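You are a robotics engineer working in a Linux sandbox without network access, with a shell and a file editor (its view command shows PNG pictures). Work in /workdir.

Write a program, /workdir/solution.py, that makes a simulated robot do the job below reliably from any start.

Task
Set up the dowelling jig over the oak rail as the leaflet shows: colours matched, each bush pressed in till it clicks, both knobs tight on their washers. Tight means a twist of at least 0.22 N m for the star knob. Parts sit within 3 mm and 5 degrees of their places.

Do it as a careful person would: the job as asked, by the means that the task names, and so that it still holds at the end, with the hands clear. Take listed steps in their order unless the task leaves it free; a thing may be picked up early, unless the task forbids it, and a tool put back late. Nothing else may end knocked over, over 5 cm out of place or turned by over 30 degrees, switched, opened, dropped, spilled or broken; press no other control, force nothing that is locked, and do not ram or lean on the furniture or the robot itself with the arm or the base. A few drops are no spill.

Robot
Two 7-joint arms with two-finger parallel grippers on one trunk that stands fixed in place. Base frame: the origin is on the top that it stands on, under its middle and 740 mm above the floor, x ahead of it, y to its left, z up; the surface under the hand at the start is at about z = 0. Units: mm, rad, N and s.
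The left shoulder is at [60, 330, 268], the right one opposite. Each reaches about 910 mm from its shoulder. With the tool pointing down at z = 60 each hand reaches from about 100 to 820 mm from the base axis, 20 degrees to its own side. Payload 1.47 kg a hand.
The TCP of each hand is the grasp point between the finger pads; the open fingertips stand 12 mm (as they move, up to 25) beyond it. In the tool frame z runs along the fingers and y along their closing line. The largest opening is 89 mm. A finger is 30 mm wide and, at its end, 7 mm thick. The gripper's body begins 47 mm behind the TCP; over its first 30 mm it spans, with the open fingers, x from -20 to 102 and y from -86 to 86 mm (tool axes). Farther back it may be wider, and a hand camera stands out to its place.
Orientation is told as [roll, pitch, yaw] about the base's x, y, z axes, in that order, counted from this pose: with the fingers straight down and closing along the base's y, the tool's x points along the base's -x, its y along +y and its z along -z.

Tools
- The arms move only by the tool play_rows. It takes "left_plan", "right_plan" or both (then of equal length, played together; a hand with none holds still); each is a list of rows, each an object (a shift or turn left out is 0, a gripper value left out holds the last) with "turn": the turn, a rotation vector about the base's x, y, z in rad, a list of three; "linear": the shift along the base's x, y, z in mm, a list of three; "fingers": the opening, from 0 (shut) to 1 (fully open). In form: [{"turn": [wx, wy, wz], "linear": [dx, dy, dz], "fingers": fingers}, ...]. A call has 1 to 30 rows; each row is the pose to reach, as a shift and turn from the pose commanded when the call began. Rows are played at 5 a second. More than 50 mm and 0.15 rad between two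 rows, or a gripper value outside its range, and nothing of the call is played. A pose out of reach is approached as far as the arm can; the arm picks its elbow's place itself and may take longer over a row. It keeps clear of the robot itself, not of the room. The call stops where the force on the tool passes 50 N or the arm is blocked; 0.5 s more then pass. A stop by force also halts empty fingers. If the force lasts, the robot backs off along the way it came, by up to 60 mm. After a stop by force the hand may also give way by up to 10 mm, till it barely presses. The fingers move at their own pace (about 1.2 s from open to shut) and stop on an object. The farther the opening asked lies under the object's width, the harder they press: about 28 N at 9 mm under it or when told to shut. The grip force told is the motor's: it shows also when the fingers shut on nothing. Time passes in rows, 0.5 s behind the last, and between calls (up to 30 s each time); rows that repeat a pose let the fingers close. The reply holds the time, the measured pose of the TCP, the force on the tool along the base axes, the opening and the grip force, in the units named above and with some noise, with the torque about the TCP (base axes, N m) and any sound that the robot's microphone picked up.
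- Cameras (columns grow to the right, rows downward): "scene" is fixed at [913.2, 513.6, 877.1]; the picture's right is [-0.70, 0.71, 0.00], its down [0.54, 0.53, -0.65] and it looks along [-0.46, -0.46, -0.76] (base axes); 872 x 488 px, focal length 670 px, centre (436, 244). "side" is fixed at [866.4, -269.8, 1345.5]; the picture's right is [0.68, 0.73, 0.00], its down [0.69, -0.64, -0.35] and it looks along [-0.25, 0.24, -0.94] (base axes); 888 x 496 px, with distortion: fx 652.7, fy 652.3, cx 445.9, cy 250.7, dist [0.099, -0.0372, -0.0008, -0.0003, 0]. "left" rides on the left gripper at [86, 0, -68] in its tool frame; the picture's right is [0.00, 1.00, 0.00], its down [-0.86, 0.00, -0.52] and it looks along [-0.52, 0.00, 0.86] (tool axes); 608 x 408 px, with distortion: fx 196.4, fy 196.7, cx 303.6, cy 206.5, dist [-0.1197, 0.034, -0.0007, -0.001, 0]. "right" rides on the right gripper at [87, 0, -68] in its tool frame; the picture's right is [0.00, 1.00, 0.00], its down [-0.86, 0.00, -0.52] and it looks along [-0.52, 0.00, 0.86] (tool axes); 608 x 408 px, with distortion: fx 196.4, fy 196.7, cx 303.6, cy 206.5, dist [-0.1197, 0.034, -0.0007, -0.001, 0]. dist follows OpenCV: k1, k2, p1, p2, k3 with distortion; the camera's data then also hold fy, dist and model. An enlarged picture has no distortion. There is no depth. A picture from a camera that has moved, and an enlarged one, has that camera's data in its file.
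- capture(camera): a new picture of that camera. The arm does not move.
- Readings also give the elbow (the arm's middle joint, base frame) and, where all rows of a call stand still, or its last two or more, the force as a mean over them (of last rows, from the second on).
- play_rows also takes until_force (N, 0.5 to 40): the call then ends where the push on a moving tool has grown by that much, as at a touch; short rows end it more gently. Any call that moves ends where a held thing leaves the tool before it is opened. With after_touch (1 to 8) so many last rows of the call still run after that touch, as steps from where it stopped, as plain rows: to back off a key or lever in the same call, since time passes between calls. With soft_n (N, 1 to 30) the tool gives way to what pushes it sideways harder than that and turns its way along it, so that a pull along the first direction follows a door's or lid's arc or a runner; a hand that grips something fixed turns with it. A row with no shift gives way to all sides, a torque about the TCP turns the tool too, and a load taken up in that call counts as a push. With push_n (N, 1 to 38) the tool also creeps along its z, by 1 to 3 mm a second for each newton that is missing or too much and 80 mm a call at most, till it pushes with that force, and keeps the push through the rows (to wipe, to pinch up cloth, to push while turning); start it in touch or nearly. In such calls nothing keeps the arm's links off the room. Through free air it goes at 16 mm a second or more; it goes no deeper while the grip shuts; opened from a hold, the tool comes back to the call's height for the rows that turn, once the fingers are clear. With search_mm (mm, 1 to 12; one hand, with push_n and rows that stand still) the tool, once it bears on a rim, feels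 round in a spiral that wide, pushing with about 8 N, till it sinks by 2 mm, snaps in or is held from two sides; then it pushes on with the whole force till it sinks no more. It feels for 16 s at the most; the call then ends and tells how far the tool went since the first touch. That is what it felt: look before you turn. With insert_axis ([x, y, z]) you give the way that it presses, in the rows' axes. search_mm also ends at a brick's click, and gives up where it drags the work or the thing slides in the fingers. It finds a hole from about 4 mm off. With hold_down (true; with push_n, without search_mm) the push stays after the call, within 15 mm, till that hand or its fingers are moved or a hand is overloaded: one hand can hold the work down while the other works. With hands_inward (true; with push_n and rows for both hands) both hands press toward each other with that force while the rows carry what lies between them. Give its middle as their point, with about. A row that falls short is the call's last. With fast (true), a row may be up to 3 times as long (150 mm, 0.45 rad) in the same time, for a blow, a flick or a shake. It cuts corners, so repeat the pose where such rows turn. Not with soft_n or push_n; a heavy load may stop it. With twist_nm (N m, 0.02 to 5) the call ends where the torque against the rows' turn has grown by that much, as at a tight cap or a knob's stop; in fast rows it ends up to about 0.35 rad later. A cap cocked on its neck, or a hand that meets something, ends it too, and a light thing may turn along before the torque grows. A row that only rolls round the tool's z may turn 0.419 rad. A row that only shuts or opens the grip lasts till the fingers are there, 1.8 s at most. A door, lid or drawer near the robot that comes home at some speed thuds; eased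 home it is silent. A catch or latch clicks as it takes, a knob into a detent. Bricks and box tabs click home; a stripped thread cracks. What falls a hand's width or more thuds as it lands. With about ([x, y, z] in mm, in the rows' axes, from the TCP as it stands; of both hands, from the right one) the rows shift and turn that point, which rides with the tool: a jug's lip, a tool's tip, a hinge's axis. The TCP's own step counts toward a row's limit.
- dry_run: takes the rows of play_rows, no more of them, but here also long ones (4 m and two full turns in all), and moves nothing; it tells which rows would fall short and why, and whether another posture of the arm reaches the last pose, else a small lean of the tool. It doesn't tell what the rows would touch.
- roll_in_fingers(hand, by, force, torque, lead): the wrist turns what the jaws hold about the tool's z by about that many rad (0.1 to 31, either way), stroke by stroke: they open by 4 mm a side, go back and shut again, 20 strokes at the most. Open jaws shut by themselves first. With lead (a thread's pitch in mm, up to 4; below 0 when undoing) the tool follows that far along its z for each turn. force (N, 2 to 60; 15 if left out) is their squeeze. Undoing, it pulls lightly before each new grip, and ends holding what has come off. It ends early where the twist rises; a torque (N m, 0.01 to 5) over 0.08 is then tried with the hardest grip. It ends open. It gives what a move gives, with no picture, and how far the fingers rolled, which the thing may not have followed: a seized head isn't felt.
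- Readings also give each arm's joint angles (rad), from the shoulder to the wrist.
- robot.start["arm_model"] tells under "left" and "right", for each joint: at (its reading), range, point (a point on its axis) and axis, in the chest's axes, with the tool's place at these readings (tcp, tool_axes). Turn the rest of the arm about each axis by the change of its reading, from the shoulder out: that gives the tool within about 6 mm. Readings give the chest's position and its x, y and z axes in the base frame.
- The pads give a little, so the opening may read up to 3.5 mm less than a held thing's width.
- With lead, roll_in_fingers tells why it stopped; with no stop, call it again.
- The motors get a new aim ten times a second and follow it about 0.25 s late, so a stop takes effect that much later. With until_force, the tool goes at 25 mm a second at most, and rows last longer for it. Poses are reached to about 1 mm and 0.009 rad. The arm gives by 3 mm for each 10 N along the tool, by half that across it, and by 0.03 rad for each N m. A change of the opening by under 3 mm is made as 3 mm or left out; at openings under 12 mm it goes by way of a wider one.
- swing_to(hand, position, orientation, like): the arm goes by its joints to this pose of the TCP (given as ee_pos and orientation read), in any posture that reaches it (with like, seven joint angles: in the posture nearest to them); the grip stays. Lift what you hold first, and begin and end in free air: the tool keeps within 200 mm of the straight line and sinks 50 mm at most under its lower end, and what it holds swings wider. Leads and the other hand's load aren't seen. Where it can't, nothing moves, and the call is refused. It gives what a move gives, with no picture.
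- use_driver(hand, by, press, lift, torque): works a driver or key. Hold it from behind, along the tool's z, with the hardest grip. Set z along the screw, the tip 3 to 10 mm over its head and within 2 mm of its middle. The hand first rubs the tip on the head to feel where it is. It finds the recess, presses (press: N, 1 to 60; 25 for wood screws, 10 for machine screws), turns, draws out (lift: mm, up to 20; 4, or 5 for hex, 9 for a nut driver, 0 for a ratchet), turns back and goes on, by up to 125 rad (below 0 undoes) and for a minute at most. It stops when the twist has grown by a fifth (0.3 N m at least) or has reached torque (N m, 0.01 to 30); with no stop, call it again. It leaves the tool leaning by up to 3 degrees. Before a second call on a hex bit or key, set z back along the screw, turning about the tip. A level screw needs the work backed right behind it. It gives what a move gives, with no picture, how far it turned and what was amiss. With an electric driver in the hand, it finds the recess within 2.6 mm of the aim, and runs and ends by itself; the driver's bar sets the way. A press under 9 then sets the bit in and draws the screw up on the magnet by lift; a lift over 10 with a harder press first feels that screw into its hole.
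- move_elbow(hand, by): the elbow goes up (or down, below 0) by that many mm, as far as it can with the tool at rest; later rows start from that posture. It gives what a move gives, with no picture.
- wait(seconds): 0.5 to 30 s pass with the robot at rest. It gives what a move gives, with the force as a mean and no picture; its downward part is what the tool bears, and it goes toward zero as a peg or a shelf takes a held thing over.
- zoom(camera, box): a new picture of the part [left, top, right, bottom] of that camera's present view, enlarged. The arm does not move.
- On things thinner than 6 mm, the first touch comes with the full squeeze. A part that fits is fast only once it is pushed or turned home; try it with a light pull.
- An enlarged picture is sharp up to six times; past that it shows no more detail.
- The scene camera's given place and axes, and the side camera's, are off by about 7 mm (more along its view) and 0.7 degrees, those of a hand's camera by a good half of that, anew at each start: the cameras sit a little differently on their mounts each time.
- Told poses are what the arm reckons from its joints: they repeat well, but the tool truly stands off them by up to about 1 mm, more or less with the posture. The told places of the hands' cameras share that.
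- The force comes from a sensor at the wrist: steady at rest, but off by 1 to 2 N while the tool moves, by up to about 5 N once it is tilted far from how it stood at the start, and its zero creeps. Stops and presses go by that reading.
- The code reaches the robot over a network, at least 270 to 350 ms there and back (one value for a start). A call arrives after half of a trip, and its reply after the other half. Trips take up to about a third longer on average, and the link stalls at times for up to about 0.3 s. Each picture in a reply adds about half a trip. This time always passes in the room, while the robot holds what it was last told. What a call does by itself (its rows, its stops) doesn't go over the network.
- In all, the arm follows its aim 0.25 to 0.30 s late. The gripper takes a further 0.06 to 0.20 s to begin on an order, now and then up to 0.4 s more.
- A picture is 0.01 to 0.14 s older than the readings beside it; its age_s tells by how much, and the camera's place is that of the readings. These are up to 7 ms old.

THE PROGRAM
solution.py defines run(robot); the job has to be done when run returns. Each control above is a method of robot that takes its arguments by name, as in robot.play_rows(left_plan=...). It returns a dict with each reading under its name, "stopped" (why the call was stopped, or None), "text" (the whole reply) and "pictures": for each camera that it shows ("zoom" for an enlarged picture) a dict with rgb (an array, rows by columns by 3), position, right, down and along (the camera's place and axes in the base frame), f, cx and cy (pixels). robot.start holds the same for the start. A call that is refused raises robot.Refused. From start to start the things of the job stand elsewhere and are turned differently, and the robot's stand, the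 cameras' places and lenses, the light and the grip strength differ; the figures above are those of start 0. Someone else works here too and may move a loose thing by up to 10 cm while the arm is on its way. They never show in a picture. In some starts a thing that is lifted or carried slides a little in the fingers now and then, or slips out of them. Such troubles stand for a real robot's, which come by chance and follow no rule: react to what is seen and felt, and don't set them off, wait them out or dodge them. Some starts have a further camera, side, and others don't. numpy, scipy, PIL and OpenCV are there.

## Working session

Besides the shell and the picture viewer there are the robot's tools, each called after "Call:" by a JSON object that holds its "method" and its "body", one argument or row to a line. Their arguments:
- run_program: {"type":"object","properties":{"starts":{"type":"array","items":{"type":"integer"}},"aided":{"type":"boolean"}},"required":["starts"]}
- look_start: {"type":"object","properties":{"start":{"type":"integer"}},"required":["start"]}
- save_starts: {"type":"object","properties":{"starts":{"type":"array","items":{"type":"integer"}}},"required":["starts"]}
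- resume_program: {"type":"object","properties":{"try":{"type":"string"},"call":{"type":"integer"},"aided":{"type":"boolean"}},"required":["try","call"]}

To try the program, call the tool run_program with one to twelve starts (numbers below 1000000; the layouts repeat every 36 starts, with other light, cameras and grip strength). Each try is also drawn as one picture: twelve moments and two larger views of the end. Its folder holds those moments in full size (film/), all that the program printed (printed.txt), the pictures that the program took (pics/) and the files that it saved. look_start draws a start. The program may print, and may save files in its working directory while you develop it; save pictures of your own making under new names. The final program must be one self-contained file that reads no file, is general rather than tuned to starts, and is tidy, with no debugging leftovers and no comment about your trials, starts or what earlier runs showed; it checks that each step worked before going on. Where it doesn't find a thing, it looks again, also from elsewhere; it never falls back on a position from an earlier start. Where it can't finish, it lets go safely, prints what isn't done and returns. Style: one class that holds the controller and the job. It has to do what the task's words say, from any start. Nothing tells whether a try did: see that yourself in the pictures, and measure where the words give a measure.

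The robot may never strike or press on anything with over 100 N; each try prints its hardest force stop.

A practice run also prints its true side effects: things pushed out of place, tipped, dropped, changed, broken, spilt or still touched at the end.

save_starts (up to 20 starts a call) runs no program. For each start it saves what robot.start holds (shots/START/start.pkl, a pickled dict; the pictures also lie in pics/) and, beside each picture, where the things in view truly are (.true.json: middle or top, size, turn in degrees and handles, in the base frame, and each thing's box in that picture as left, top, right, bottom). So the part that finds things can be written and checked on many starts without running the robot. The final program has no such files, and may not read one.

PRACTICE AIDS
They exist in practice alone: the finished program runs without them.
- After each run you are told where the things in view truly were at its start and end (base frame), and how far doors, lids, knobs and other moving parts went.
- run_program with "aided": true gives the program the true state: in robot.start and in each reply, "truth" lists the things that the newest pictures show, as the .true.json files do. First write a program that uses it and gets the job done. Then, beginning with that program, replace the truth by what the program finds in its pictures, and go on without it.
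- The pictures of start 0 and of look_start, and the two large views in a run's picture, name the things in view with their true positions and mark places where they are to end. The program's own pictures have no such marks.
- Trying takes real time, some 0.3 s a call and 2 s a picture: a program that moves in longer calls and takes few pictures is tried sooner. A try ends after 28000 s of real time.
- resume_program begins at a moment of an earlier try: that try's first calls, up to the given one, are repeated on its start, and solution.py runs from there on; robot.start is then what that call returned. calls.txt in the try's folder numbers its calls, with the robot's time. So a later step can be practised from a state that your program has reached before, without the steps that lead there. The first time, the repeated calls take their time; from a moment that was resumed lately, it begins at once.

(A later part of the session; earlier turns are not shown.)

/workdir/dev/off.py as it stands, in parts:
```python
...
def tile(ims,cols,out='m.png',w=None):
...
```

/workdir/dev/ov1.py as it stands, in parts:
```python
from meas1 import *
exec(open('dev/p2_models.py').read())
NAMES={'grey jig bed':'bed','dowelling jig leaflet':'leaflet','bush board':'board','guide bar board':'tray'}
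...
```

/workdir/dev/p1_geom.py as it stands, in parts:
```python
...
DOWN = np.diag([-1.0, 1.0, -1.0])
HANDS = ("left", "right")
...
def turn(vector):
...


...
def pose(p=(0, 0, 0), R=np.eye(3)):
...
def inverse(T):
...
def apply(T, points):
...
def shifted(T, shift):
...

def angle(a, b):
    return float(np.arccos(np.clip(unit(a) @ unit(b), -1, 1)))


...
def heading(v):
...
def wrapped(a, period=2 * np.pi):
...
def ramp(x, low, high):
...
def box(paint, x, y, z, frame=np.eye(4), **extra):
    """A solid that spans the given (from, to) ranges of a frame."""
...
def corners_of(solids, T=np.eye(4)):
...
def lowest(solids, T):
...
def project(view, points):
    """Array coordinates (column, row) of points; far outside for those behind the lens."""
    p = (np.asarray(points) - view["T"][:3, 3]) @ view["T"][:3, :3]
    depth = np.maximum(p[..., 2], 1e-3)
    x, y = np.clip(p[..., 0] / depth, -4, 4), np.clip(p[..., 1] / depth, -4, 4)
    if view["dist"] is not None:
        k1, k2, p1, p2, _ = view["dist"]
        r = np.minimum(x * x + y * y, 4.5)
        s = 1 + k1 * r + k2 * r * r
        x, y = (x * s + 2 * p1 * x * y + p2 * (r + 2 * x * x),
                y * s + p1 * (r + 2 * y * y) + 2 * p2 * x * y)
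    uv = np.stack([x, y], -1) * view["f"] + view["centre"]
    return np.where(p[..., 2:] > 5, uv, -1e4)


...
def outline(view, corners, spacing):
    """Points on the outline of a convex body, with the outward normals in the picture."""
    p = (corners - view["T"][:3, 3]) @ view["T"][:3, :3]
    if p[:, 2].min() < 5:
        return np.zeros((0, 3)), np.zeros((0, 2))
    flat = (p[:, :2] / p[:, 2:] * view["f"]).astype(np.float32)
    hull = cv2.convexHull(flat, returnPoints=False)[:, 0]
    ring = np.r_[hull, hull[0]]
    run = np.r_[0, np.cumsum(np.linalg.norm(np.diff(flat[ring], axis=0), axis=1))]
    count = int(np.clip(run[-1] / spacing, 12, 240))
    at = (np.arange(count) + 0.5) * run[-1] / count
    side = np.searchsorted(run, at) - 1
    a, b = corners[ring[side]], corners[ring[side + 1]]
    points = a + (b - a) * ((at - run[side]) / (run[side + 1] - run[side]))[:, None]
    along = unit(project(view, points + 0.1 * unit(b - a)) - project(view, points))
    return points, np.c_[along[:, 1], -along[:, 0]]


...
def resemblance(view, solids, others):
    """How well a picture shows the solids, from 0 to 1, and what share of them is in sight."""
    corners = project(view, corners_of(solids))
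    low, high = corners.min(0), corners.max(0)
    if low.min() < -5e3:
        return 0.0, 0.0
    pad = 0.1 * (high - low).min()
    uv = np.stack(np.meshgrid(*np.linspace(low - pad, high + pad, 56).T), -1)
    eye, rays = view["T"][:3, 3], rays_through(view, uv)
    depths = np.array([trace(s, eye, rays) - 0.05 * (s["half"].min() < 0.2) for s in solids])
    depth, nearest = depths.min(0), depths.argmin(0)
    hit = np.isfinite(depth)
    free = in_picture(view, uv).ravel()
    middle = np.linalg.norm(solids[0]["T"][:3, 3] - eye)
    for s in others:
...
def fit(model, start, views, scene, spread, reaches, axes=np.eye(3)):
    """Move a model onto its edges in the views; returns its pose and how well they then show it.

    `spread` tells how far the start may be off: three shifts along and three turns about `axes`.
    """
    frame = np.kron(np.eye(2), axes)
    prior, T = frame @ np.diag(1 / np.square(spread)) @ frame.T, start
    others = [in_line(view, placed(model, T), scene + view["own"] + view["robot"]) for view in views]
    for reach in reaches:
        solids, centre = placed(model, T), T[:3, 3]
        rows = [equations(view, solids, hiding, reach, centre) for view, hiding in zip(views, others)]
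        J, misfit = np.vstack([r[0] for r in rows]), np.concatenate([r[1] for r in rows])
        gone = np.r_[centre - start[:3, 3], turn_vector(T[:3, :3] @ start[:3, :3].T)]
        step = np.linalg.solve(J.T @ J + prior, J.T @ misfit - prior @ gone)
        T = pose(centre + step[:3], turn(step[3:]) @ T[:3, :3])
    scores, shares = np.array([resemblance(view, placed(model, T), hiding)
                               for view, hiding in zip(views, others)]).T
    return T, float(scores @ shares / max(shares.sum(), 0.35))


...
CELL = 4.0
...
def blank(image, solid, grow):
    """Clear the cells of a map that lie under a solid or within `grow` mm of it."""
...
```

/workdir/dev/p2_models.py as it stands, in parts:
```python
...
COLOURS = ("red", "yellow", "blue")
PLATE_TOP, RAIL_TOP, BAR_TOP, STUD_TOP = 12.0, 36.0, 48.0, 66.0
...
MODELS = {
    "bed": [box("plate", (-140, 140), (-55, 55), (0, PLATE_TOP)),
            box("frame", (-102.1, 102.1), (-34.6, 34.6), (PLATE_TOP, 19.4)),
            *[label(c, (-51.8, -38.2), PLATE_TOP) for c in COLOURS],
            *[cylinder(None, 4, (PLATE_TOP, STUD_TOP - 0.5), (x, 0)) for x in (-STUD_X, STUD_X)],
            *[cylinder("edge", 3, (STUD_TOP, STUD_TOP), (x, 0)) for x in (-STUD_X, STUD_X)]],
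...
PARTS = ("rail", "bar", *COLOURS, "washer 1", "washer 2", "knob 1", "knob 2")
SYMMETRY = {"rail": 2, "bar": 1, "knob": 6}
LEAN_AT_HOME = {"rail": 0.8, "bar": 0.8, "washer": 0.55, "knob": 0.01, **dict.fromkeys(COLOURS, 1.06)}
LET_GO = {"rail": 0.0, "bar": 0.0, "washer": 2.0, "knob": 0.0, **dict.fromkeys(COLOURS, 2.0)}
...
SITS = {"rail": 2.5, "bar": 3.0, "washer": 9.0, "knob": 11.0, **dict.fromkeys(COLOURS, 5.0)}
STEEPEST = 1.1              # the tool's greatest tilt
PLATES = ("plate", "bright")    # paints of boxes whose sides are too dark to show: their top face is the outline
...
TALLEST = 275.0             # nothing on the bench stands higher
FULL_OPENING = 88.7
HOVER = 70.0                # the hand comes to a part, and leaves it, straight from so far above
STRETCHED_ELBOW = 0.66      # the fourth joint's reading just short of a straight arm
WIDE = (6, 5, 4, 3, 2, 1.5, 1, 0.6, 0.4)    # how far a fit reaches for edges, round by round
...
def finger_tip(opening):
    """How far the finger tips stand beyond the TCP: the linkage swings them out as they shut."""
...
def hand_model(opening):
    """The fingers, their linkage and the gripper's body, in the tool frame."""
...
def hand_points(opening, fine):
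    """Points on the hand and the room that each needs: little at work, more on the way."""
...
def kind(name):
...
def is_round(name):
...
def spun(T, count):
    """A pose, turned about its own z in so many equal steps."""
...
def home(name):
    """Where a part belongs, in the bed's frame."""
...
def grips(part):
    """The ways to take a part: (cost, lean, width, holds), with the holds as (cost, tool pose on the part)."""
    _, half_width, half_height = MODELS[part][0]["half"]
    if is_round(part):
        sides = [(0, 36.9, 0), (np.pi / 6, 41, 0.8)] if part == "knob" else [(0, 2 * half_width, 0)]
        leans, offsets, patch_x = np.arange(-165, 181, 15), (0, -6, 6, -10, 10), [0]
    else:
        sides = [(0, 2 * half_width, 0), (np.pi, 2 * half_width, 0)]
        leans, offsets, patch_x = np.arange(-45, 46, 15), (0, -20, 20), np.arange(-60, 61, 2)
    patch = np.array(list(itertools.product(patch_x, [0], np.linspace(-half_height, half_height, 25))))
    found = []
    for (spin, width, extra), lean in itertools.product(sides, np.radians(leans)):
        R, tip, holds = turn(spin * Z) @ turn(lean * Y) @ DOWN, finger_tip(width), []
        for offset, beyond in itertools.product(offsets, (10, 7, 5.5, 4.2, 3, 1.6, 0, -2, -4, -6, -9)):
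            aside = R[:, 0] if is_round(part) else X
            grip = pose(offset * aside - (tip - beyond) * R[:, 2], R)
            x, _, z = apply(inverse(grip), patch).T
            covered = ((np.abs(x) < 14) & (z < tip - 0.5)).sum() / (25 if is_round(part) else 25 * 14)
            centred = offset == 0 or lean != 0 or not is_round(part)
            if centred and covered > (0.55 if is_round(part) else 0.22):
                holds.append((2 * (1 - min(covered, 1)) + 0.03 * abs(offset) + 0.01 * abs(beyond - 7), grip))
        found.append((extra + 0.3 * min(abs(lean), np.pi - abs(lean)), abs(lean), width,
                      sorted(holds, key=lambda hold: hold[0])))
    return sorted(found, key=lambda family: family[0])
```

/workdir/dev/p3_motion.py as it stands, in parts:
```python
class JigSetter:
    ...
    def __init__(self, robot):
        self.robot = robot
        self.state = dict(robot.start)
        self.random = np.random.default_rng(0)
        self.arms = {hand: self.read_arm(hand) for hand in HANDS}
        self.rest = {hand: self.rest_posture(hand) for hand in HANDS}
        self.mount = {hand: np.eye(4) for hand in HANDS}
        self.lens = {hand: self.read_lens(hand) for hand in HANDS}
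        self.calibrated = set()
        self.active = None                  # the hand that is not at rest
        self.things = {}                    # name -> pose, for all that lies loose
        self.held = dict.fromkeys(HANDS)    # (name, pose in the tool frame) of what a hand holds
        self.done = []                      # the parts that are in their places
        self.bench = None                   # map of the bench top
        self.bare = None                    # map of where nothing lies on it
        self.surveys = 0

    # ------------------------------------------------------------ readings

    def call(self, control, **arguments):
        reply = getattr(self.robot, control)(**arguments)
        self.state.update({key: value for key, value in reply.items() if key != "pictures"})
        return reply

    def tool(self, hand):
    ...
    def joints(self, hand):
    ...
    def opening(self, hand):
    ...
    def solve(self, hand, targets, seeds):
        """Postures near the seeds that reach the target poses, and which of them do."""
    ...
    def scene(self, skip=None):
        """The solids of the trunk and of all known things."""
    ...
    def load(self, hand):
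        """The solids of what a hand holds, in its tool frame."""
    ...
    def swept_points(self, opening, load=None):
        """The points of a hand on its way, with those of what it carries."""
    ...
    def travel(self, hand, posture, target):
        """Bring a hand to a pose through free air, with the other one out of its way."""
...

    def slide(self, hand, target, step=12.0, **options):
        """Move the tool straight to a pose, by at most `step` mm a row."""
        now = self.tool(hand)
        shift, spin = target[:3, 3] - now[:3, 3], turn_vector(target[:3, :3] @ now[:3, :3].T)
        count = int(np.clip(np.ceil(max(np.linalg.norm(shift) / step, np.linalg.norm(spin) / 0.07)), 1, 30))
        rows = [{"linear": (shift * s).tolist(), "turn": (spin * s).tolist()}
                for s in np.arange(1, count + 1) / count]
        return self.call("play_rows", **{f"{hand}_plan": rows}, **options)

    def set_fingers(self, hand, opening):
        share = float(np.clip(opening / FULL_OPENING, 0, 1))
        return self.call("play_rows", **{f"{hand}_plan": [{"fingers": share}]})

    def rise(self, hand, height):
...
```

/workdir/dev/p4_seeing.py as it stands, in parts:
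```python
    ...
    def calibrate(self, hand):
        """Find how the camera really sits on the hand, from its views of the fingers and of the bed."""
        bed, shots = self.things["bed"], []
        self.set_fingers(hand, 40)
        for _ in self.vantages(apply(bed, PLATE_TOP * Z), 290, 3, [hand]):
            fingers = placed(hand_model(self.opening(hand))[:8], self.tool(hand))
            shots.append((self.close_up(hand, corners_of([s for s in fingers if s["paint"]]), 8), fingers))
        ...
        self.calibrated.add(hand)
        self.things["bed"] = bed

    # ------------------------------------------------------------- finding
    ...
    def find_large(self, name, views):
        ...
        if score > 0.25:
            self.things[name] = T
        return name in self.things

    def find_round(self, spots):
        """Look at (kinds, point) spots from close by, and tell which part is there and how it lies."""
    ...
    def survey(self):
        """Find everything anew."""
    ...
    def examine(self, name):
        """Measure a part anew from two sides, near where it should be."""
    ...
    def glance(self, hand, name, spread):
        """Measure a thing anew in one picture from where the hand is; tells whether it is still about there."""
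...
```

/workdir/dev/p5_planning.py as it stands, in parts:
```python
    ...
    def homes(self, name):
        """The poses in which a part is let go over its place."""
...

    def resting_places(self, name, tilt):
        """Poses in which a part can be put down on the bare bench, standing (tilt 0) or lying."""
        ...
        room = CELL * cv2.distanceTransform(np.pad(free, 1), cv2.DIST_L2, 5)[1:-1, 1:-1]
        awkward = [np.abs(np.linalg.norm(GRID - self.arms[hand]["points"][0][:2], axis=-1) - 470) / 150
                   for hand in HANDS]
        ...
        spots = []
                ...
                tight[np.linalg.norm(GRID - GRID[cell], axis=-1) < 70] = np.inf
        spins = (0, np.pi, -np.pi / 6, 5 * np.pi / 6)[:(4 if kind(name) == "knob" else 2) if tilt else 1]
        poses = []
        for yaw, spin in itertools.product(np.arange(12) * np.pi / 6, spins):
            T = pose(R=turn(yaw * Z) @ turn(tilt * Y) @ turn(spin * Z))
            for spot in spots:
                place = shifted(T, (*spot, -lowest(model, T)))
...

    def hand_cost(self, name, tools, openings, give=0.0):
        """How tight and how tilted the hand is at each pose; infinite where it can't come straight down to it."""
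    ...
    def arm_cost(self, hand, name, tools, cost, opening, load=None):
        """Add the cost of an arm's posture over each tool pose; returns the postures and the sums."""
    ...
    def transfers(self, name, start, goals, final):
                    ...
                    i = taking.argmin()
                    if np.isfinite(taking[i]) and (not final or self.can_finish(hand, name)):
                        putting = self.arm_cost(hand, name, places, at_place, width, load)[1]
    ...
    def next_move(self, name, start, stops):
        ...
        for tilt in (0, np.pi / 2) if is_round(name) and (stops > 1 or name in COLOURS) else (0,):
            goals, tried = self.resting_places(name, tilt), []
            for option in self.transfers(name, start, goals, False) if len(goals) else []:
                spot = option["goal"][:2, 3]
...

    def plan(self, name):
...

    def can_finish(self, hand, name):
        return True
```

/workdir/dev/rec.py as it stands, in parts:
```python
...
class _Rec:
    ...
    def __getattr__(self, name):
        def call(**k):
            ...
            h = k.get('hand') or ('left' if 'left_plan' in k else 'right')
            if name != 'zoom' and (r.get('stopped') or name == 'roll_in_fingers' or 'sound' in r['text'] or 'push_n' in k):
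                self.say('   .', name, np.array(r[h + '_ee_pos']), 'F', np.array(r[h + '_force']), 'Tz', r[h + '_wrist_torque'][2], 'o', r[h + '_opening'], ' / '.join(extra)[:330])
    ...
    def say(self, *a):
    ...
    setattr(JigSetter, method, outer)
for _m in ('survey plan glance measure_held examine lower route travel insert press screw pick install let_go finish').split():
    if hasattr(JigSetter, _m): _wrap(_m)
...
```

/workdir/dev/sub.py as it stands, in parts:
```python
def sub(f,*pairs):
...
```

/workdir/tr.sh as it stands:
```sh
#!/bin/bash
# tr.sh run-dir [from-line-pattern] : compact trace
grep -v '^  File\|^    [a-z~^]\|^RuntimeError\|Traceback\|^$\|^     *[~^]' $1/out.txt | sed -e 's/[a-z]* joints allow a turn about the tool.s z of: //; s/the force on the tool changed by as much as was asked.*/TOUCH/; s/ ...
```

```bash
cd /workdir && cat > /tmp/e.py <<'E'
exec(open('/workdir/dev/sub.py').read())
sub('p1_geom.py',
("""    p = (corners - view["T"][:3, 3]) @ view["T"][:3, :3]
    if p[:, 2].min() < 5:""","    flat = (p[:, :2]"),
'''    camera = inverse(view["T"])
    if apply(camera, corners)[:, 2].min() < 30:
        corners = np.linspace(corners[:8, None], corners[:8], 12).reshape(-1, 3)
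        corners = corners[apply(camera, corners)[:, 2] > 30]
        if len(corners) < 40:
            return np.zeros((0, 3)), np.zeros((0, 2))
    p = apply(camera, corners)
''',
("""    corners = project(view, corners_of(solids))
""","    pad = 0.1"),
'''    corners, size = project(view, corners_of(solids)), np.array(view["rgb"].shape[1::-1])
    low, high = corners.min(0), corners.max(0) if corners.min() > -5e3 else 2 * size
    low, high = np.clip((low, high), -0.3 * size, 1.3 * size)
    if (high <= low).any() or corners.max() < -5e3:
        return 0.0, 0.0
''',
"""    if view["dist"] is not None:
        flat = cv2.undistortPoints(flat[:, None], np.eye(3), np.array(view["dist"], float))[:, 0]
""","",
"max(shares.sum(), 0.35))","max(shares.sum(), 0.25))",
"def angle(a, b):",'''def level(T):
    """A pose set flat on the bench."""
    return pose(T[:3, 3] * (1, 1, 0), turn(heading(T[:3, 0]) * Z))


def angle(a, b):''')
sub('p2_models.py',
'box("plate", (-140, 140), (-55, 55), (0, PLATE_TOP))','box("plate", (-139.8, 139.8), (-54.8, 54.8), (0, 11.3))',
'(-102.1, 102.1), (-34.6, 34.6), (PLATE_TOP, 19.4)','(-102.3, 102.3), (-34.7, 34.7), (PLATE_TOP, 19.2)',
'(-51.8, -38.2), PLATE_TOP','(-52, -38), PLATE_TOP',
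("LEAN_AT_HOME =","STEEPEST ="),
'''LEAN_AT_HOME = {"rail": 0.8, "bar": 0.8, "washer": 0.55, "knob": 0.8, **dict.fromkeys(COLOURS, 1.06)}
# Heights over a part's place: at which it enters it, is let go, and counts as put in.
ENTRY = {"rail": 7.5, "bar": 30.0, "washer": 18.0, "knob": 12.0, **dict.fromkeys(COLOURS, 11.0)}
LET_GO = {"rail": 0.0, "bar": 0.0, "washer": 2.0, "knob": 6.0, **dict.fromkeys(COLOURS, 2.0)}
PUT_IN = {"rail": 2.8, "bar": 2.8, "washer": 4.0, "knob": 9.5, **dict.fromkeys(COLOURS, 4.5)}
KNOB_FLATS, KNOB_CLEAR = 36.9, 53.0     # openings that hold a knob, and that pass round its lobes
TIGHT, TIGHTENING = 0.22, 0.34          # the twist that is asked for, and the one that is aimed at
''',
"sides = [(0, 36.9, 0), (np.pi / 6, 41, 0.8)]","sides = [(0, KNOB_FLATS, 0), (np.pi / 6, 41, 0.8)]")
sub('p3_motion.py',
"""        self.surveys = 0

""","""        self.surveys = 0
        self.clicks = 0
        self.faults = {}                    # name -> what is amiss with a part in its place

""",
"""if key != "pictures"})
""","""if key != "pictures"})
        self.clicks += any(sound in str(reply.get("heard")) for sound in ("snap", "click"))
""",
"""    def slide(self, hand, target""",'''    def play(self, hand, rows, **options):
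        return self.call("play_rows", **{f"{hand}_plan": rows}, **options)

    def slide(self, hand, target''',
"""        return self.call("play_rows", **{f"{hand}_plan": rows}, **options)

    def set_fingers(self, hand, opening):
        share = float(np.clip(opening / FULL_OPENING, 0, 1))
        return self.call("play_rows", **{f"{hand}_plan": [{"fingers": share}]})
""","""        return self.play(hand, rows, **options)

    def set_fingers(self, hand, opening):
        self.play(hand, [{"fingers": float(np.clip(opening / FULL_OPENING, 0, 1))}])
""")
sub('p4_seeing.py',
"""        self.things[name] = T
        return True

    def measure_held""","""        self.things[name] = level(T) if name == "bed" else T
        return True

    def measure_held""",
'''        self.things["bed"] = bed
''','''        self.things["bed"] = level(bed)
''')
sub('p5_planning.py',
" and (not final or self.can_finish(hand, name)):",":",
("    def resting_places(self","        awkward ="),
'''    def in_place(self, name, T):
        """Whether a part at this pose has been put into the named place."""
        off = inverse(self.things["bed"] @ home(name)) @ T
        upright = abs(off[2, 2]) if kind(name) in ("rail", "washer") else off[2, 2]
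        aligned = is_round(name) or abs(wrapped(heading(off[:3, 0]), 2 * np.pi / SYMMETRY[name])) < 0.06
        return (aligned and np.linalg.norm(off[:2, 3]) < 4 and -5 < off[2, 3] < PUT_IN[kind(name)]
                and upright > np.cos(0.25 if is_round(name) else 0.08))

    def resting_places(self, name, lying):
        """Poses in which a part can be put down on the bare bench, turned like any of `lying` but for their heading."""
        free, model = self.bare * self.bench, MODELS[kind(name)]
        for s in self.scene(name):
            blank(free, s, 2)
        room = CELL * cv2.distanceTransform(np.pad(free, 1), cv2.DIST_L2, 5)[1:-1, 1:-1]
''',
("        spins = (0, np.pi,","            for spot in spots:"),
'''        poses = []
        for yaw, R in itertools.product(np.arange(12) * np.pi / 6, lying):
            T = pose(R=turn(yaw * Z) @ R)
''',
"""            goals, tried = self.resting_places(name, tilt), []
""","""            spins = (0, np.pi, -np.pi / 6, 5 * np.pi / 6)[:(4 if kind(name) == "knob" else 2) if tilt else 1]
            goals, tried = self.resting_places(name, [turn(tilt * Y) @ turn(spin * Z) for spin in spins]), []
""",
("    def can_finish",None),
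'''    def strokes(self, name):
        """The best way to turn a knob: the hand, its posture above, its pose at a stroke's start, the stroke."""
        knob, options = self.things[name], []
        grip = pose(knob[:3, 3] + (finger_tip(KNOB_FLATS) - 7) * Z, turn(heading(knob[:3, 0]) * Z) @ DOWN)
        tools = spun(grip, 24)
        free = self.hand_cost(name, tools, (KNOB_FLATS, KNOB_CLEAR), 2)
        points, margins = hand_points(round(KNOB_CLEAR), False)
        body = points[:, 2] < -45
        for hand in HANDS:
            arm, obstacles = self.arms[hand], self.obstacles(hand, name)
            roll = np.sign(arm["axes"][6] @ arm["tool"][:3, 2]) * np.pi / 12 * np.eye(7)[6]
            above, cost = self.arm_cost(hand, name, tools[::4], free[::4], KNOB_CLEAR)
            for start, posture in enumerate(self.solve(hand, tools[::4], above)[0]):
                for steps in (12, 8, 4) if np.isfinite(cost[start]) else ():
                    Q = posture + np.arange(steps + 1)[:, None] * roll
                    room = self.room(hand, Q, obstacles, points[body], 0.4 * margins[body]).min()
                    if room > -4 and abs(Q[-1, 6]) < arm["high"][6]:
                        total = (cost[start] + np.roll(free, -4 * start)[:steps + 1].max() + 12 / steps
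                                 + ramp(room, 15, -4) + 0.6 * (hand != self.active))
                        options.append((total, hand, above[start], tools[4 * start], steps * np.pi / 12))
        total, *best = min(options, key=lambda option: option[0], default=[np.inf])
        if not np.isfinite(total):
            raise RuntimeError(f"no hand has room to turn the {name}")
        return best
''')
E
python3 /tmp/e.py
cat > dev/p6_job.py <<'E'

    # ------------------------------------------------------------ handling

    def lower(self, hand, target, force, **options):
        """Go down to a pose till something bears the hand up; returns how far above the pose that is."""
        self.slide(hand, target, 4, until_force=force, **options)
        return float(self.tool(hand)[2, 3] - target[2, 3])

    def lift(self, hand):
        self.slide(hand, shifted(self.tool(hand), HOVER * Z), 8)

    def reach_round(self, hand, name, target):
        """Bring the open fingers down round a part."""
        self.slide(hand, shifted(target, 0.5 * HOVER * Z), until_force=10)
        if self.lower(hand, target, 6) > 3.5:
            raise RuntimeError(f"the fingers meet something over the {name}")

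    def check_load(self, hand):
        """Make sure that a hand still holds its part, and measure how."""
        name = self.held[hand][0]
        if self.opening(hand) < 3:
            raise RuntimeError(f"the {name} has left the fingers")
        self.measure_held(hand)

    def pick(self, name, move):
        """Take a part and lift it; tells whether it still lay where the move was planned for."""
        hand, grip, before = move["hand"], move["grip"], self.things[name]
        self.set_fingers(hand, move["width"] + move["gap"])
        self.travel(hand, move["posture"], shifted(move["part"] @ grip, HOVER * Z))
        if not self.glance(hand, name, (4, 4, 1.2, 0.03, 0.03, 0.1)):
            return False
        target = self.things[name] @ inverse(before) @ move["part"] @ grip
        self.reach_round(hand, name, target)
        self.set_fingers(hand, 0)
        if not -5 < self.opening(hand) - move["width"] < 5:
            self.set_fingers(hand, move["width"] + move["gap"])
            raise RuntimeError(f"the fingers didn't close on the {name} as planned")
        del self.things[name]
        self.held[hand] = name, inverse(self.tool(hand)) @ target @ inverse(grip)
        self.lift(hand)
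        self.check_load(hand)
        return True

    def carry(self, hand, goals):
        """Bring the held part over the handiest of the goals and return that one, or None."""
        (name, in_hand), width = self.held[hand], self.opening(hand)
        tools = goals @ inverse(in_hand)
        Q, cost = self.arm_cost(hand, name, tools, self.hand_cost(name, tools, (width, width + 7), 3), width,
                                self.held[hand])
        if not np.isfinite(cost).any():
            return None
        self.travel(hand, Q[cost.argmin()], shifted(tools[cost.argmin()], HOVER * Z))
        return goals[cost.argmin()]

    def release(self, hand):
        name, T = self.held[hand][0], self.tool(hand) @ self.held[hand][1]
        self.set_fingers(hand, self.opening(hand) + 8)
        self.things[name], self.held[hand] = T, None
        self.lift(hand)

    def put_down(self, hand, goal):
        """Set the held part down on the bench under it, till it just rests."""
        target = goal @ inverse(self.held[hand][1])
        self.slide(hand, shifted(target, 20 * Z), until_force=8)
        self.lower(hand, shifted(target, -8 * Z), 3)
        self.release(hand)

    def lay_aside(self, hand):
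        """Put the held part down on some free spot: upright if the grip allows it, else as it is held."""
        name, in_hand = self.held[hand]
        solids = hand_model(self.opening(hand))[:8] + self.load(hand)
        for R in (np.eye(3), DOWN @ in_hand[:3, :3]):
            goals = self.resting_places(name, [R])
            if len(goals) and not np.array_equal(R, np.eye(3)):
                goals[:, 2, 3] += 2 - lowest(solids, goals[0] @ inverse(in_hand))
            goal = self.carry(hand, goals)
            if goal is not None:
                return self.put_down(hand, goal)
        raise RuntimeError(f"there is no room to put the {name} down")

    def step_aside(self, hand, way):
        """Move a long part to one side, so that it doesn't hide what lies under it."""
        targets = np.array([shifted(self.tool(hand), side * way) for side in (-80, 80, -55, 55, 0)])
        Q, reached = self.solve(hand, targets, np.tile(self.joints(hand), (len(targets), 1)))
        room = self.room(hand, Q, self.obstacles(hand), *self.swept_points(self.opening(hand), self.held[hand]))
        self.slide(hand, targets[np.argmax(reached & (room > -8))], 20)

    def insert(self, hand, goal):
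        """Put the held part into its place from above, feeling for it if need be, and let it go."""
        name, over = self.held[hand][0], self.tool(hand)
        entry, put_in = ENTRY[kind(name)], PUT_IN[kind(name)]
        spin = inverse(self.things["bed"])[:3, :3] @ goal[:3, :3]
        if not is_round(name):
            self.step_aside(hand, goal[:3, 1])
        if not self.glance(hand, "bed", (3, 3, 0.6, 0.002, 0.002, 0.02)):
            raise RuntimeError("the bed isn't where it was")
        if not is_round(name):
            self.slide(hand, over, 20)
        seat = self.things["bed"] @ pose(home(name)[:3, 3], spin)
        self.check_load(hand)
        for _ in range(3):
            self.slide(hand, shifted(seat, (entry + 15) * Z) @ inverse(self.held[hand][1]), 6, until_force=10)
            self.check_load(hand)
            target = seat @ inverse(self.held[hand][1])
            self.slide(hand, shifted(target, (entry + 3) * Z), 6, until_force=10)
            if self.lower(hand, shifted(target, -2 * Z), 6, soft_n=1.5) - 2 > put_in:
                self.play(hand, [{}, {}], push_n=8, search_mm=4, insert_axis=[0, 0, -1])
            if self.tool(hand)[2, 3] - target[2, 3] < put_in + 1:
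                return self.release(hand)
            self.slide(hand, shifted(self.tool(hand), 15 * Z), 6)
        raise RuntimeError(f"the {name} doesn't go into its place")

    def press(self, name):
        """Push a bush with the shut finger tips, harder and harder; tells whether it clicked."""
        tools = spun(pose(self.things[name][:3, 3] + (6 + finger_tip(0)) * Z, DOWN), 24)
        free = self.hand_cost(name, tools, (0,), 2)
        options = [(*self.arm_cost(hand, name, tools, free + (hand != self.active), 0), hand) for hand in HANDS]
        Q, cost, hand = min(options, key=lambda option: option[1].min())
        if not np.isfinite(cost.min()):
            raise RuntimeError(f"no hand gets over the {name} bush")
        target, clicks, before = tools[cost.argmin()], self.clicks, self.things[name]
        self.set_fingers(hand, 50)
        self.travel(hand, Q[cost.argmin()], shifted(target, HOVER * Z))
        if not self.glance(hand, name, (3, 3, 1, 0.03, 0.03, 0.1)):
            raise RuntimeError(f"the {name} bush isn't where it was")
        target = shifted(target, self.things[name][:3, 3] - before[:3, 3])
        self.set_fingers(hand, 0)
        self.slide(hand, shifted(target, 8 * Z), until_force=10)
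        if abs(self.lower(hand, shifted(target, -6 * Z), 3) - 6) > 4:
            raise RuntimeError(f"the {name} bush isn't felt where it is seen")
        for force in (18, 28, 38, 43, 47):
            if self.clicks == clicks:
                ease = ARM_GIVE / 2 * self.force(hand) * (1, 1, 0)
                if force <= 38:
                    self.play(hand, [{"linear": ease.tolist()}] * 4, push_n=force)
                else:
                    deeper = ARM_GIVE * (force - self.force(hand)[2])
                    self.play(hand, [{"linear": (ease - deeper * Z).tolist()}] * 4)
        self.slide(hand, shifted(target, HOVER * Z), 8)
        self.set_fingers(hand, 50)
        return self.clicks > clicks

    def roll(self, hand, by, step, shift=(0, 0, 0), **options):
        """Turn the upright tool clockwise about its axis; returns how far it did turn."""
        before, count = heading(self.tool(hand)[:3, 0]), int(np.ceil(abs(by) / step))
        rows = [{"turn": [0, 0, -by * s], "linear": (np.array(shift) * s).tolist()}
                for s in np.arange(1, count + 1) / count]
        self.play(hand, rows, **options)
        return by / 2 + wrapped(before - heading(self.tool(hand)[:3, 0]) - by / 2)

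    def tighten(self, name):
        """Screw a knob down stroke by stroke till it holds against the twist; returns how far it turned."""
        hand, posture, start, stroke = self.strokes(name)
        before, total = self.things[name], 0.0
        self.set_fingers(hand, KNOB_CLEAR)
        self.travel(hand, posture, shifted(start, HOVER * Z))
        if not self.glance(hand, name, (3, 3, 1, 0.02, 0.02, 0.1)):
            raise RuntimeError(f"the {name} isn't where it was")
        start = shifted(start, self.things[name][:3, 3] - before[:3, 3])
        self.reach_round(hand, name, start)
        centre = start[:3, 3].copy()
        while total < 75:
            self.set_fingers(hand, 0)
            turned = self.roll(hand, stroke, 0.11, twist_nm=TIGHTENING, push_n=4)
            total += turned
            self.robot.say('stroke %.2f' % turned, self.tool(hand)[:3, 3], self.force(hand), self.state[hand + '_wrist_torque'], self.opening(hand), self.state['stopped'])
            if self.state["stopped"]:
                for _ in range(4):
                    self.play(hand, [{"turn": [0, 0, -0.02]}] * 2)
                    self.robot.say('  more', '%.3f' % heading(self.tool(hand)[:3, 0]), self.force(hand), self.state[hand + '_wrist_torque'], self.opening(hand))
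                    if self.state[hand + '_wrist_torque'][2] > 0.5: break
                break
            centre[2] = self.tool(hand)[2, 3] + 0.3
            self.set_fingers(hand, KNOB_CLEAR)
            back = stroke + wrapped(heading(start[:3, 0]) - heading(self.tool(hand)[:3, 0]) - stroke)
            self.roll(hand, -back, 0.14, centre - self.tool(hand)[:3, 3])
        self.set_fingers(hand, KNOB_CLEAR)
        self.lift(hand)
        return total

    # ----------------------------------------------------------------- job

    def holder(self, name):
        return next((hand for hand in HANDS if self.held[hand] and self.held[hand][0] == name), None)

    def bring(self, name):
        """Move a part one step on toward its place: into it, or to where it can be gripped better."""
        goals, final = self.homes(name), True
        if not self.holder(name):
            move = self.plan(name)
            if not self.pick(name, move):
                return self.examine(name)
            if not move["final"]:
                goals, final = move["goal"][None], False
        hand = self.holder(name)
        goal = self.carry(hand, goals)
        if goal is None:
            self.lay_aside(hand)
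        elif final:
            self.insert(hand, goal)
        else:
            self.check_load(hand)
            self.put_down(hand, goal)
        self.examine(name)

    def install(self, name):
        """Get a part into its place and make it fast."""
        clicks = self.clicks
        for _ in range(8):
            if name in self.things and self.in_place(name, self.things[name]):
                break
            self.bring(name)
        else:
            raise RuntimeError(f"the {name} doesn't come to its place")
        if name in COLOURS:
            self.press(name)
        elif kind(name) == "knob":
            self.tighten(name)
        self.examine(name)
        del self.things[name]
        self.done.append(name)

    def run(self):
        self.survey()
        for name in PARTS:
            self.install(name)
E
python3 - <<'E'
exec(open('/workdir/dev/sub.py').read())
sub('p2_models.py','FULL_OPENING = 88.7\n','FULL_OPENING = 88.7\nARM_GIVE = 0.3              # mm for each newton along the tool\n')
sub('rec.py',"install let_go finish","install let_go tighten lay_aside bring_x",
"or 'sound' in r['text'] or 'push_n' in k):","or r.get('heard') or 'search_mm' in k) and not ('until_force' in k and 'asked' in str(r.get('stopped'))):")
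E
./build.sh dev
```

```text
1690 solution.py
```

Call:
{"method": "run_program", "body": {
  "starts": [15,12,10,3],
  "aided": true
}}

```text
start 15: the program ran to its end; ended at 1064 s after 459 calls; force stops 0; side effects: none; picture: runs/015_start15/film.png
truly, at the start (base frame, mm): grey jig bed middle [272.0, 173.0, 33.0], turned 12.0 degrees; oak rail middle [257.0, 424.0, 21.0], turned -98.0 degrees; guide bar middle [336.0, 443.0, 23.0], turned -98.0 degrees; thick washer middle [297.0, -125.0, 20.0], turned -90.0 degrees; thick washer middle [297.0, -215.0, 20.0], turned -90.0 degrees; red drill bush middle [199.0, -193.0, 12.0], turned -1.0 degrees; yellow drill bush middle [215.0, -256.0, 21.0], turned 13.0 degrees; blue drill bush middle [346.0, -169.0, 21.0], turned -83.0 degrees; star knob middle [389.0, -114.0, 24.0], turned -145.0 degrees; star knob middle [378.0, -260.0, 24.0], turned -13.0 degrees; dowelling jig leaflet middle [543.0, 107.0, 133.0], turned -88.0 degrees; bush board middle [300.0, -170.0, 11.0], turned -90.0 degrees; guide bar board middle [301.0, 448.0, 9.0], turned -98.0 degrees
truly, at the end (base frame, mm): grey jig bed middle [266.0, 179.0, 33.0], turned 5.0 degrees; oak rail middle [266.0, 179.0, 24.0], turned -175.0 degrees; guide bar middle [266.0, 179.0, 43.0], turned 5.0 degrees; thick washer middle [149.0, 169.0, 54.0], turned 136.0 degrees; thick washer middle [384.0, 188.0, 50.0], turned -50.0 degrees; red drill bush middle [217.0, 175.0, 50.0], turned -62.0 degrees; yellow drill bush middle [266.0, 179.0, 50.0], turned -38.0 degrees; blue drill bush middle [316.0, 184.0, 49.0], turned 23.0 degrees; star knob middle [148.0, 169.0, 71.0], turned -29.0 degrees; star knob middle [384.0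, 189.0, 68.0], turned -163.0 degrees; dowelling jig leaflet middle [543.0, 107.0, 133.0], turned -88.0 degrees; guide bar board middle [301.0, 448.0, 9.0], turned -98.0 degrees; bush board middle [300.0, -170.0, 11.0], turned -90.0 degrees; orange work shirt middle [73.0, 780.0, 11.0], its own corners (two of the hem, then the upper outer ends) [[231.0, 825.0, 9.0], [231.0, 733.0, 10.0], [128.0, 680.0, 10.0], [128.0, 881.0, 10.0]], the middle of its top edge [256.0, 780.0, 2.0], 29% lying open
CRASH RuntimeError: the knob 2 isn't where it was

start 12: the program ran to its end; ended at 675 s after 349 calls; force stops 0; side effects: dj knob0 is still touched; picture: runs/015_start12/film.png
truly, at the start (base frame, mm): grey jig bed middle [313.0, -134.0, 33.0], turned 24.0 degrees; oak rail middle [120.0, 21.0, 21.0], turned -45.0 degrees; guide bar middle [191.0, 144.0, 10.0], turned -44.0 degrees; thick washer middle [511.0, -303.0, 20.0], turned -45.0 degrees; thick washer middle [574.0, -366.0, 20.0], turned -45.0 degrees; red drill bush middle [598.0, -404.0, 21.0], turned -121.0 degrees; yellow drill bush middle [515.0, -448.0, 12.0], turned 37.0 degrees; blue drill bush middle [424.0, -353.0, 12.0], turned 72.0 degrees; star knob middle [554.0, -259.0, 24.0], turned -45.0 degrees; star knob middle [616.0, -336.0, 24.0], turned 27.0 degrees; dowelling jig leaflet middle [531.0, 53.0, 133.0], turned -43.0 degrees; bush board middle [545.0, -332.0, 11.0], turned -45.0 degrees
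truly, at the end (base frame, mm): grey jig bed middle [309.0, -139.0, 33.0], turned 23.0 degrees; oak rail middle [309.0, -138.0, 24.0], turned 23.0 degrees; guide bar middle [309.0, -138.0, 42.0], turned 23.0 degrees; thick washer middle [418.0, -93.0, 51.0], turned -10.0 degrees; thick washer middle [200.0, -183.0, 51.0], turned -59.0 degrees; red drill bush middle [263.0, -157.0, 49.0], turned -104.0 degrees; yellow drill bush middle [309.0, -138.0, 49.0], turned 84.0 degrees; blue drill bush middle [355.0, -119.0, 49.0], turned 103.0 degrees; star knob middle [206.0, -182.0, 146.0], turned -124.0 degrees; star knob middle [418.0, -93.0, 73.0], turned -85.0 degrees; guide bar board middle [127.0, 71.0, 9.0], turned -45.0 degrees; dowelling jig leaflet middle [531.0, 53.0, 133.0], turned -43.0 degrees; bush board middle [545.0, -332.0, 11.0], turned -45.0 degrees
CRASH RuntimeError: the bed isn't where it was

start 10: the program ran to its end; ended at 312 s after 179 calls; force stops 0; side effects: none; picture: runs/015_start10/film.png
truly, at the start (base frame, mm): grey jig bed middle [263.0, 176.0, 33.0], turned 11.0 degrees; oak rail middle [260.0, 429.0, 21.0], turned -95.0 degrees; guide bar middle [338.0, 453.0, 23.0], turned -95.0 degrees; thick washer middle [302.0, -126.0, 20.0], turned -92.0 degrees; thick washer middle [299.0, -216.0, 20.0], turned -92.0 degrees; red drill bush middle [194.0, -192.0, 12.0], turned -35.0 degrees; yellow drill bush middle [249.0, -311.0, 12.0], turned -45.0 degrees; blue drill bush middle [312.0, -169.0, 21.0], turned 167.0 degrees; star knob middle [361.0, -91.0, 24.0], turned -28.0 degrees; star knob middle [376.0, -201.0, 24.0], turned -130.0 degrees; dowelling jig leaflet middle [566.0, 140.0, 133.0],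 turned -86.0 degrees; bush board middle [304.0, -172.0, 11.0], turned -92.0 degrees; guide bar board middle [303.0, 456.0, 9.0], turned -95.0 degrees
truly, at the end (base frame, mm): grey jig bed middle [263.0, 176.0, 33.0], turned 11.0 degrees; oak rail middle [263.0, 176.0, 24.0], turned -169.0 degrees; guide bar middle [263.0, 176.0, 42.0], turned 11.0 degrees; thick washer middle [302.0, -126.0, 20.0], turned -92.0 degrees; thick washer middle [299.0, -216.0, 20.0], turned -92.0 degrees; red drill bush middle [214.0, 166.0, 49.0], turned -94.0 degrees; yellow drill bush middle [249.0, -311.0, 12.0], turned -45.0 degrees; blue drill bush middle [312.0, -169.0, 21.0], turned 167.0 degrees; star knob middle [361.0, -91.0, 24.0], turned -28.0 degrees; star knob middle [376.0, -201.0, 24.0], turned -130.0 degrees; dowelling jig leaflet middle [566.0, 140.0, 133.0], turned -86.0 degrees; guide bar board middle [303.0, 456.0, 9.0], turned -95.0 degrees; bush board middle [304.0, -172.0, 11.0], turned -92.0 degrees
CRASH RuntimeError: no grip on the yellow is found

start 3: the program ran to its end; ended at 669 s after 348 calls; force stops 0; side effects: dj knob1 is still touched; picture: runs/015_start3/film.png
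truly, at the start (base frame, mm): grey jig bed middle [367.0, -238.0, 33.0], turned -164.0 degrees; oak rail middle [191.0, -49.0, 21.0], turned -45.0 degrees; guide bar middle [235.0, 107.0, 12.0], turned 154.0 degrees; thick washer middle [581.0, -373.0, 20.0], turned -45.0 degrees; thick washer middle [645.0, -437.0, 20.0], turned -45.0 degrees; red drill bush middle [747.0, -418.0, 12.0], turned -98.0 degrees; yellow drill bush middle [598.0, -507.0, 21.0], turned 140.0 degrees; blue drill bush middle [698.0, -469.0, 12.0], turned -30.0 degrees; star knob middle [624.0, -330.0, 24.0], turned -45.0 degrees; star knob middle [688.0, -394.0, 24.0], turned -45.0 degrees; dowelling jig leaflet middle [669.0, -99.0, 133.0], turned -38.0 degrees; bush board middle [615.0, -403.0, 11.0], turned -45.0 degrees; guide bar board middle [198.0, 0.0, 9.0], turned -45.0 degrees
truly, at the end (base frame, mm): grey jig bed middle [363.0, -233.0, 33.0], turned -167.0 degrees; oak rail middle [363.0, -233.0, 24.0], turned -167.0 degrees; guide bar middle [364.0, -233.0, 42.0], turned -167.0 degrees; thick washer middle [478.0, -206.0, 51.0], turned -25.0 degrees; thick washer middle [248.0, -260.0, 51.0], turned 66.0 degrees; red drill bush middle [412.0, -222.0, 49.0], turned -158.0 degrees; yellow drill bush middle [364.0, -233.0, 49.0], turned 128.0 degrees; blue drill bush middle [315.0, -244.0, 49.0], turned -144.0 degrees; star knob middle [248.0, -259.0, 74.0], turned 13.0 degrees; star knob middle [481.0, -205.0, 143.0], turned -28.0 degrees; dowelling jig leaflet middle [669.0, -99.0, 133.0], turned -38.0 degrees; bush board middle [615.0, -403.0, 11.0], turned -45.0 degrees; guide bar board middle [198.0, 0.0, 9.0], turned -45.0 degrees
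CRASH RuntimeError: the bed isn't where it was
```

```bash
cd /workdir && ./tr.sh runs/015_start15 'insert left $' 170 | grep -A100 'PLAN knob 1' | grep -v 'route\|pick \|held\|lower'; ./tr.sh runs/015_start12 'PLAN knob 1' 170 | grep -v 'route\|pick \|held\|lower' | head -24
```

```text
279 502s PLAN knob 1 right home c0.8 [ 0. 0. 16.9] 13 tilts -0 0 cpu 0.8
282 507s glance knob 1 s0.86 d [0.5 1.5 0.4] [-0. -2. 6.] 
289 520s glance bed s0.89 d [-0.9 -0.4 0.6] [-1. -1. -0.] 
296 533s insert right 
300 539s examine knob 1 s0.88 [387.7 198.5 83.2] t1 err[-0.3 0.6 -0.9] t0 rel [0.2 0.4 7. ]
303 545s glance knob 1 s0.91 d [-0.1 0.3 0.5] [-2. -3. 2.] 
307 559s stroke 3.14 [387.5 196.7 100.6] [-5.3 -5.3 5. ] [-0.18, -0.45, 0.05] 36.4 None
311 575s stroke 3.14 [387.4 195.2 99.9] [ -5.5 -12.5 3.3] [0.07, 0.03, 0.06] 36.4 None
315 592s stroke 3.15 [387.2 197.2 101.2] [ -5.9 -13. 3.8] [-0.4, 0.11, 0.04] 36.4 None
319 608s stroke 3.14 [387.5 200.4 103.3] [ -8.1 -14.9 4.3] [-0.12, -0.14, 0.05] 36.4 None
323 624s stroke 3.14 [387.5 202. 104.4] [-6.7 -9.3 4.7] [-0.09, 0.05, 0.04] 36.4 None
327 640s stroke 3.14 [387.8 204.9 104.3] [-2.1 3.5 4.2] [0.05, 0.23, 0.03] 36.4 None
331 656s stroke 3.14 [390.8 202.2 100.7] [ 4.9 12.1 3.3] [-0.01, -0.01, 0.08] 36.4 None
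335 672s stroke 3.14 [390.8 197.5 93.7] [ 9.4 11.9 4.6] [-0.14, -0.1, 0.07] 36.4 None
339 688s stroke 3.14 [390.7 196.9 86.9] [13. 8.1 3.8] [-0.09, -0.07, 0.07] 41.2 None
343 704s stroke 3.13 [390.7 197. 81.4] [16.7 9. 3.1] [-0.25, 0.28, 0.09] 36.0 None
347 720s stroke 3.14 [390.8 195.7 75.8] [18.5 6. 3.1] [-0.38, 0.08, 0.06] 36.0 None
351 738s stroke 3.13 [388.5 194.4 72.9] [17.6 -1.5 4.3] [-0.16, 0.49, 0.16] 36.0 None
355 754s stroke 3.13 [382.4 196.6 72.6] [ 10.3 -10.3 3.9] [0.22, 0.29, 0.09] 36.0 None
359 769s stroke 3.15 [382. 199.4 73.3] [ 1.6 -12.1 4.5] [0.05, -0.12, 0.01] 36.0 None
363 785s stroke 3.14 [382.1 202.1 73.6] [-2.8 -8.9 4.3] [0.19, -0.11, 0.04] 36.4 None
367 801s stroke 3.13 [382.4 204.7 74.1] [-7.8 -2.1 4. ] [0.0, -0.1, 0.07] 36.4 None
371 817s stroke 3.14 [384.9 206.2 74.1] [-6.3 11.9 2.6] [0.03, -0.04, 0.04] 36.0 None
375 832s . play_rows [390.5 196. 73.1] F [ 0.3 -3.6 1.2] Tz -0.02 o 36.4 [1.745, -5.236] / stopped in row 22 (right hand): the torque grew by the amount asked; the comman
375 832s stroke 2.17 [390.5 196. 73.1] [ 0.3 -3.6 1.2] [0.02, 0.0, -0.02] 36.4 stopped in row 22 (right hand): the torque grew by the amount asked; the commanded pose is 
376 833s more -0.684 [ 0.8 -2.4 0.4] [0.04, -0.02, 0.05] 36.4
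377 834s more -0.686 [ 0.8 -3.3 1. ] [0.01, -0.03, 0.45] 36.4
378 836s more -0.688 [ 2.1 -2.8 0.2] [0.03, 0.07, 0.94] 36.4
380 840s tighten knob 1 55.521335529232545
384 846s examine knob 1 s0.87 [396.1 192.7 75.3] t1 err[-0. 0.6 -0.8] t0 rel [ 7.2 -7. -0.9]
384 846s install knob 1 
384 846s PLAN knob 2 right home c1.2 [ 0. 0. 16.9] 13 tilts -14 -15 cpu 0.7
388 853s glance knob 2 s0.85 d [1. 1.1 0.4] [13. 21. 4.] 
395 866s glance bed s0.60 d [ 3.9 -1. 0.9] [ -4. -0. -39.] 
401 884s . play_rows [167.2 150. 100.1] F [ 0.7 -0.4 0.8] Tz -0.01 o 36.4 [1.745, -5.411] / the right tool went since the first touch: [2.5, -1.6, -4.9] / stopped in row 
403 888s insert right 
407 894s examine knob 2 s0.88 [163.4 152.2 83.6] t2 err[ 0.5 1.4 -0.5] t0 rel [ 3.5 -0.5 7.4]
411 901s glance knob 2 s0.86 d [-0.7 -0.3 0.4] [-3. 1. 11.] 
415 916s stroke 3.14 [163.5 151.4 100.5] [ 2.2 -1.3 3.5] [-0.03, 0.03, 0.04] 36.4 None
419 931s stroke 3.14 [163.3 151.6 100.3] [ 0.5 -3.2 3.6] [0.01, 0.02, 0.04] 36.4 None
423 947s stroke 3.15 [163.6 151.4 98.4] [ 3.2 -2.7 3.5] [0.01, 0.0, 0.04] 36.4 None
427 963s stroke 3.15 [164.7 151. 96.6] [ 3.4 -7.3 5.9] [0.01, 0.02, 0.06] 36.4 None
431 979s stroke 3.15 [166.9 150.2 94.7] [ 8.6 -9.7 6. ] [-0.26, -0.22, 0.06] 36.4 None
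435 996s stroke 3.15 [165.4 151. 92.9] [11.6 -9.9 5.8] [-0.29, -0.21, 0.07] 36.4 None
439 1013s stroke 3.15 [161.1 152.3 92. ] [10.3 -9. 4.9] [-0.13, -0.1, 0.13] 36.4 None
443 1029s stroke 3.13 [147.4 156.5 90.5] [-9.3 -2.8 3.7] [0.16, -0.2, 0.07] 36.4 None
447 1043s . play_rows [161.7 148.1 90. ] F [0. 3.3 0.2] Tz -0.1 o 22.0 [3.491, -3.316] / stopped in row 11 (right hand): the torque grew by the amount asked; the commande
447 1043s stroke 0.94 [161.7 148.1 90. ] [0. 3.3 0.2] [0.03, 0.01, -0.1] 22.0 stopped in row 11 (right hand): the torque grew by the amount asked; the commanded pose is n
448 1045s more 1.822 [-0.4 3.4 0. ] [-0.03, 0.04, 0.0] 22.0
449 1046s more 1.800 [-1.7 2.4 0.1] [-0.03, 0.04, 0.05] 22.0
450 1047s more 1.786 [-2.1 2. 0.2] [0.0, 0.04, 0.07] 22.0
451 1049s more 1.761 [-2.4 1.6 0. ] [0.02, 0.04, 0.09] 22.0
453 1053s tighten knob 2 26.097482457436694
459 1064s !! examine the knob 2 isn't where it was
 _inner_run(rec)
 JigSetter(robot).run()
459 1064s END cpu 57
277 486s PLAN knob 1 right home c0.9 [ 0. 0. 16.9] 13 tilts 1 0 cpu 0.6
280 491s glance knob 1 s0.83 d [-0.4 0.2 0.3] [-5. 1. -5.] 
287 504s glance bed s0.90 d [-0.8 -1. -0.4] [-1. 0. 1.] 
294 516s insert right 
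298 523s examine knob 1 s0.80 [420.4 -86.2 82.7] t1 err[-0.5 -0.1 -1.4] t0 rel [ 0.2 -0. 6.5]
301 530s glance knob 1 s0.88 d [-0.2 0.1 0.3] [1. 2. 6.] 
305 544s stroke 3.14 [421.2 -85.1 99.2] [-0.3 2.6 3.6] [0.04, 0.0, 0.04] 36.5 None
309 560s stroke 3.14 [421.5 -84.3 96.7] [4.5 4.5 3.3] [-0.08, 0.14, 0.04] 36.5 None
313 576s stroke 3.14 [422.1 -81.8 94.2] [ 6.6 11. 4.6] [0.12, 0.18, 0.04] 36.5 None
317 592s stroke 3.13 [426. -85.8 88.6] [16.4 11.6 2. ] [0.16, -0.08, 0.12] 36.5 None
321 608s stroke 3.14 [421.1 -86.1 83.4] [18.3 12. 3.3] [-0.14, 0.15, 0.09] 35.9 None
325 625s stroke 3.13 [421.1 -86.9 75.5] [18.3 10.6 4.5] [0.01, 0.36, 0.13] 41.2 None
329 641s . play_rows [417.7 -93.1 72.6] F [-0.1 -0.6 1.4] Tz -0.05 o 35.9 [2.094, -4.712] / stopped in row 16 (right hand): the torque grew by the amount asked; the comma
329 641s stroke 1.56 [417.7 -93.1 72.6] [-0.1 -0.6 1.4] [0.16, 0.08, -0.05] 35.9 stopped in row 16 (right hand): the torque grew by the amount asked; the commanded pose i
330 642s more -0.367 [-0.2 -0.1 0.2] [0.04, -0.01, 0.08] 35.9
331 643s more -0.388 [-0.3 -0.8 0.3] [0.11, -0.03, 0.08] 35.9
332 645s more -0.402 [-0.2 -0.4 0.4] [0.06, -0.01, 0.09] 35.9
333 646s more -0.430 [-0.3 -0.2 0.3] [0.03, -0.03, 0.09] 35.9
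335 650s tighten knob 1 20.368297150257106
339 655s examine knob 1 s0.85 [417.2 -93.7 79.7] t1 err[-0.7 -0.8 -1.4] t0 rel [-5.8 -5.6 3.5]
339 655s install knob 1 
339 655s PLAN knob 2 right home c1.1 [ 0. 0. 16.9] 13 tilts -14 -15 cpu 0.9
342 661s glance knob 2 s0.89 d [-0.5 0.6 0.4] [ 15. -34. -17.] 
349 674s glance bed s0.86 d [-3.6 -4.3 -0.1] [ -3. -2. -24.] FAILED
```

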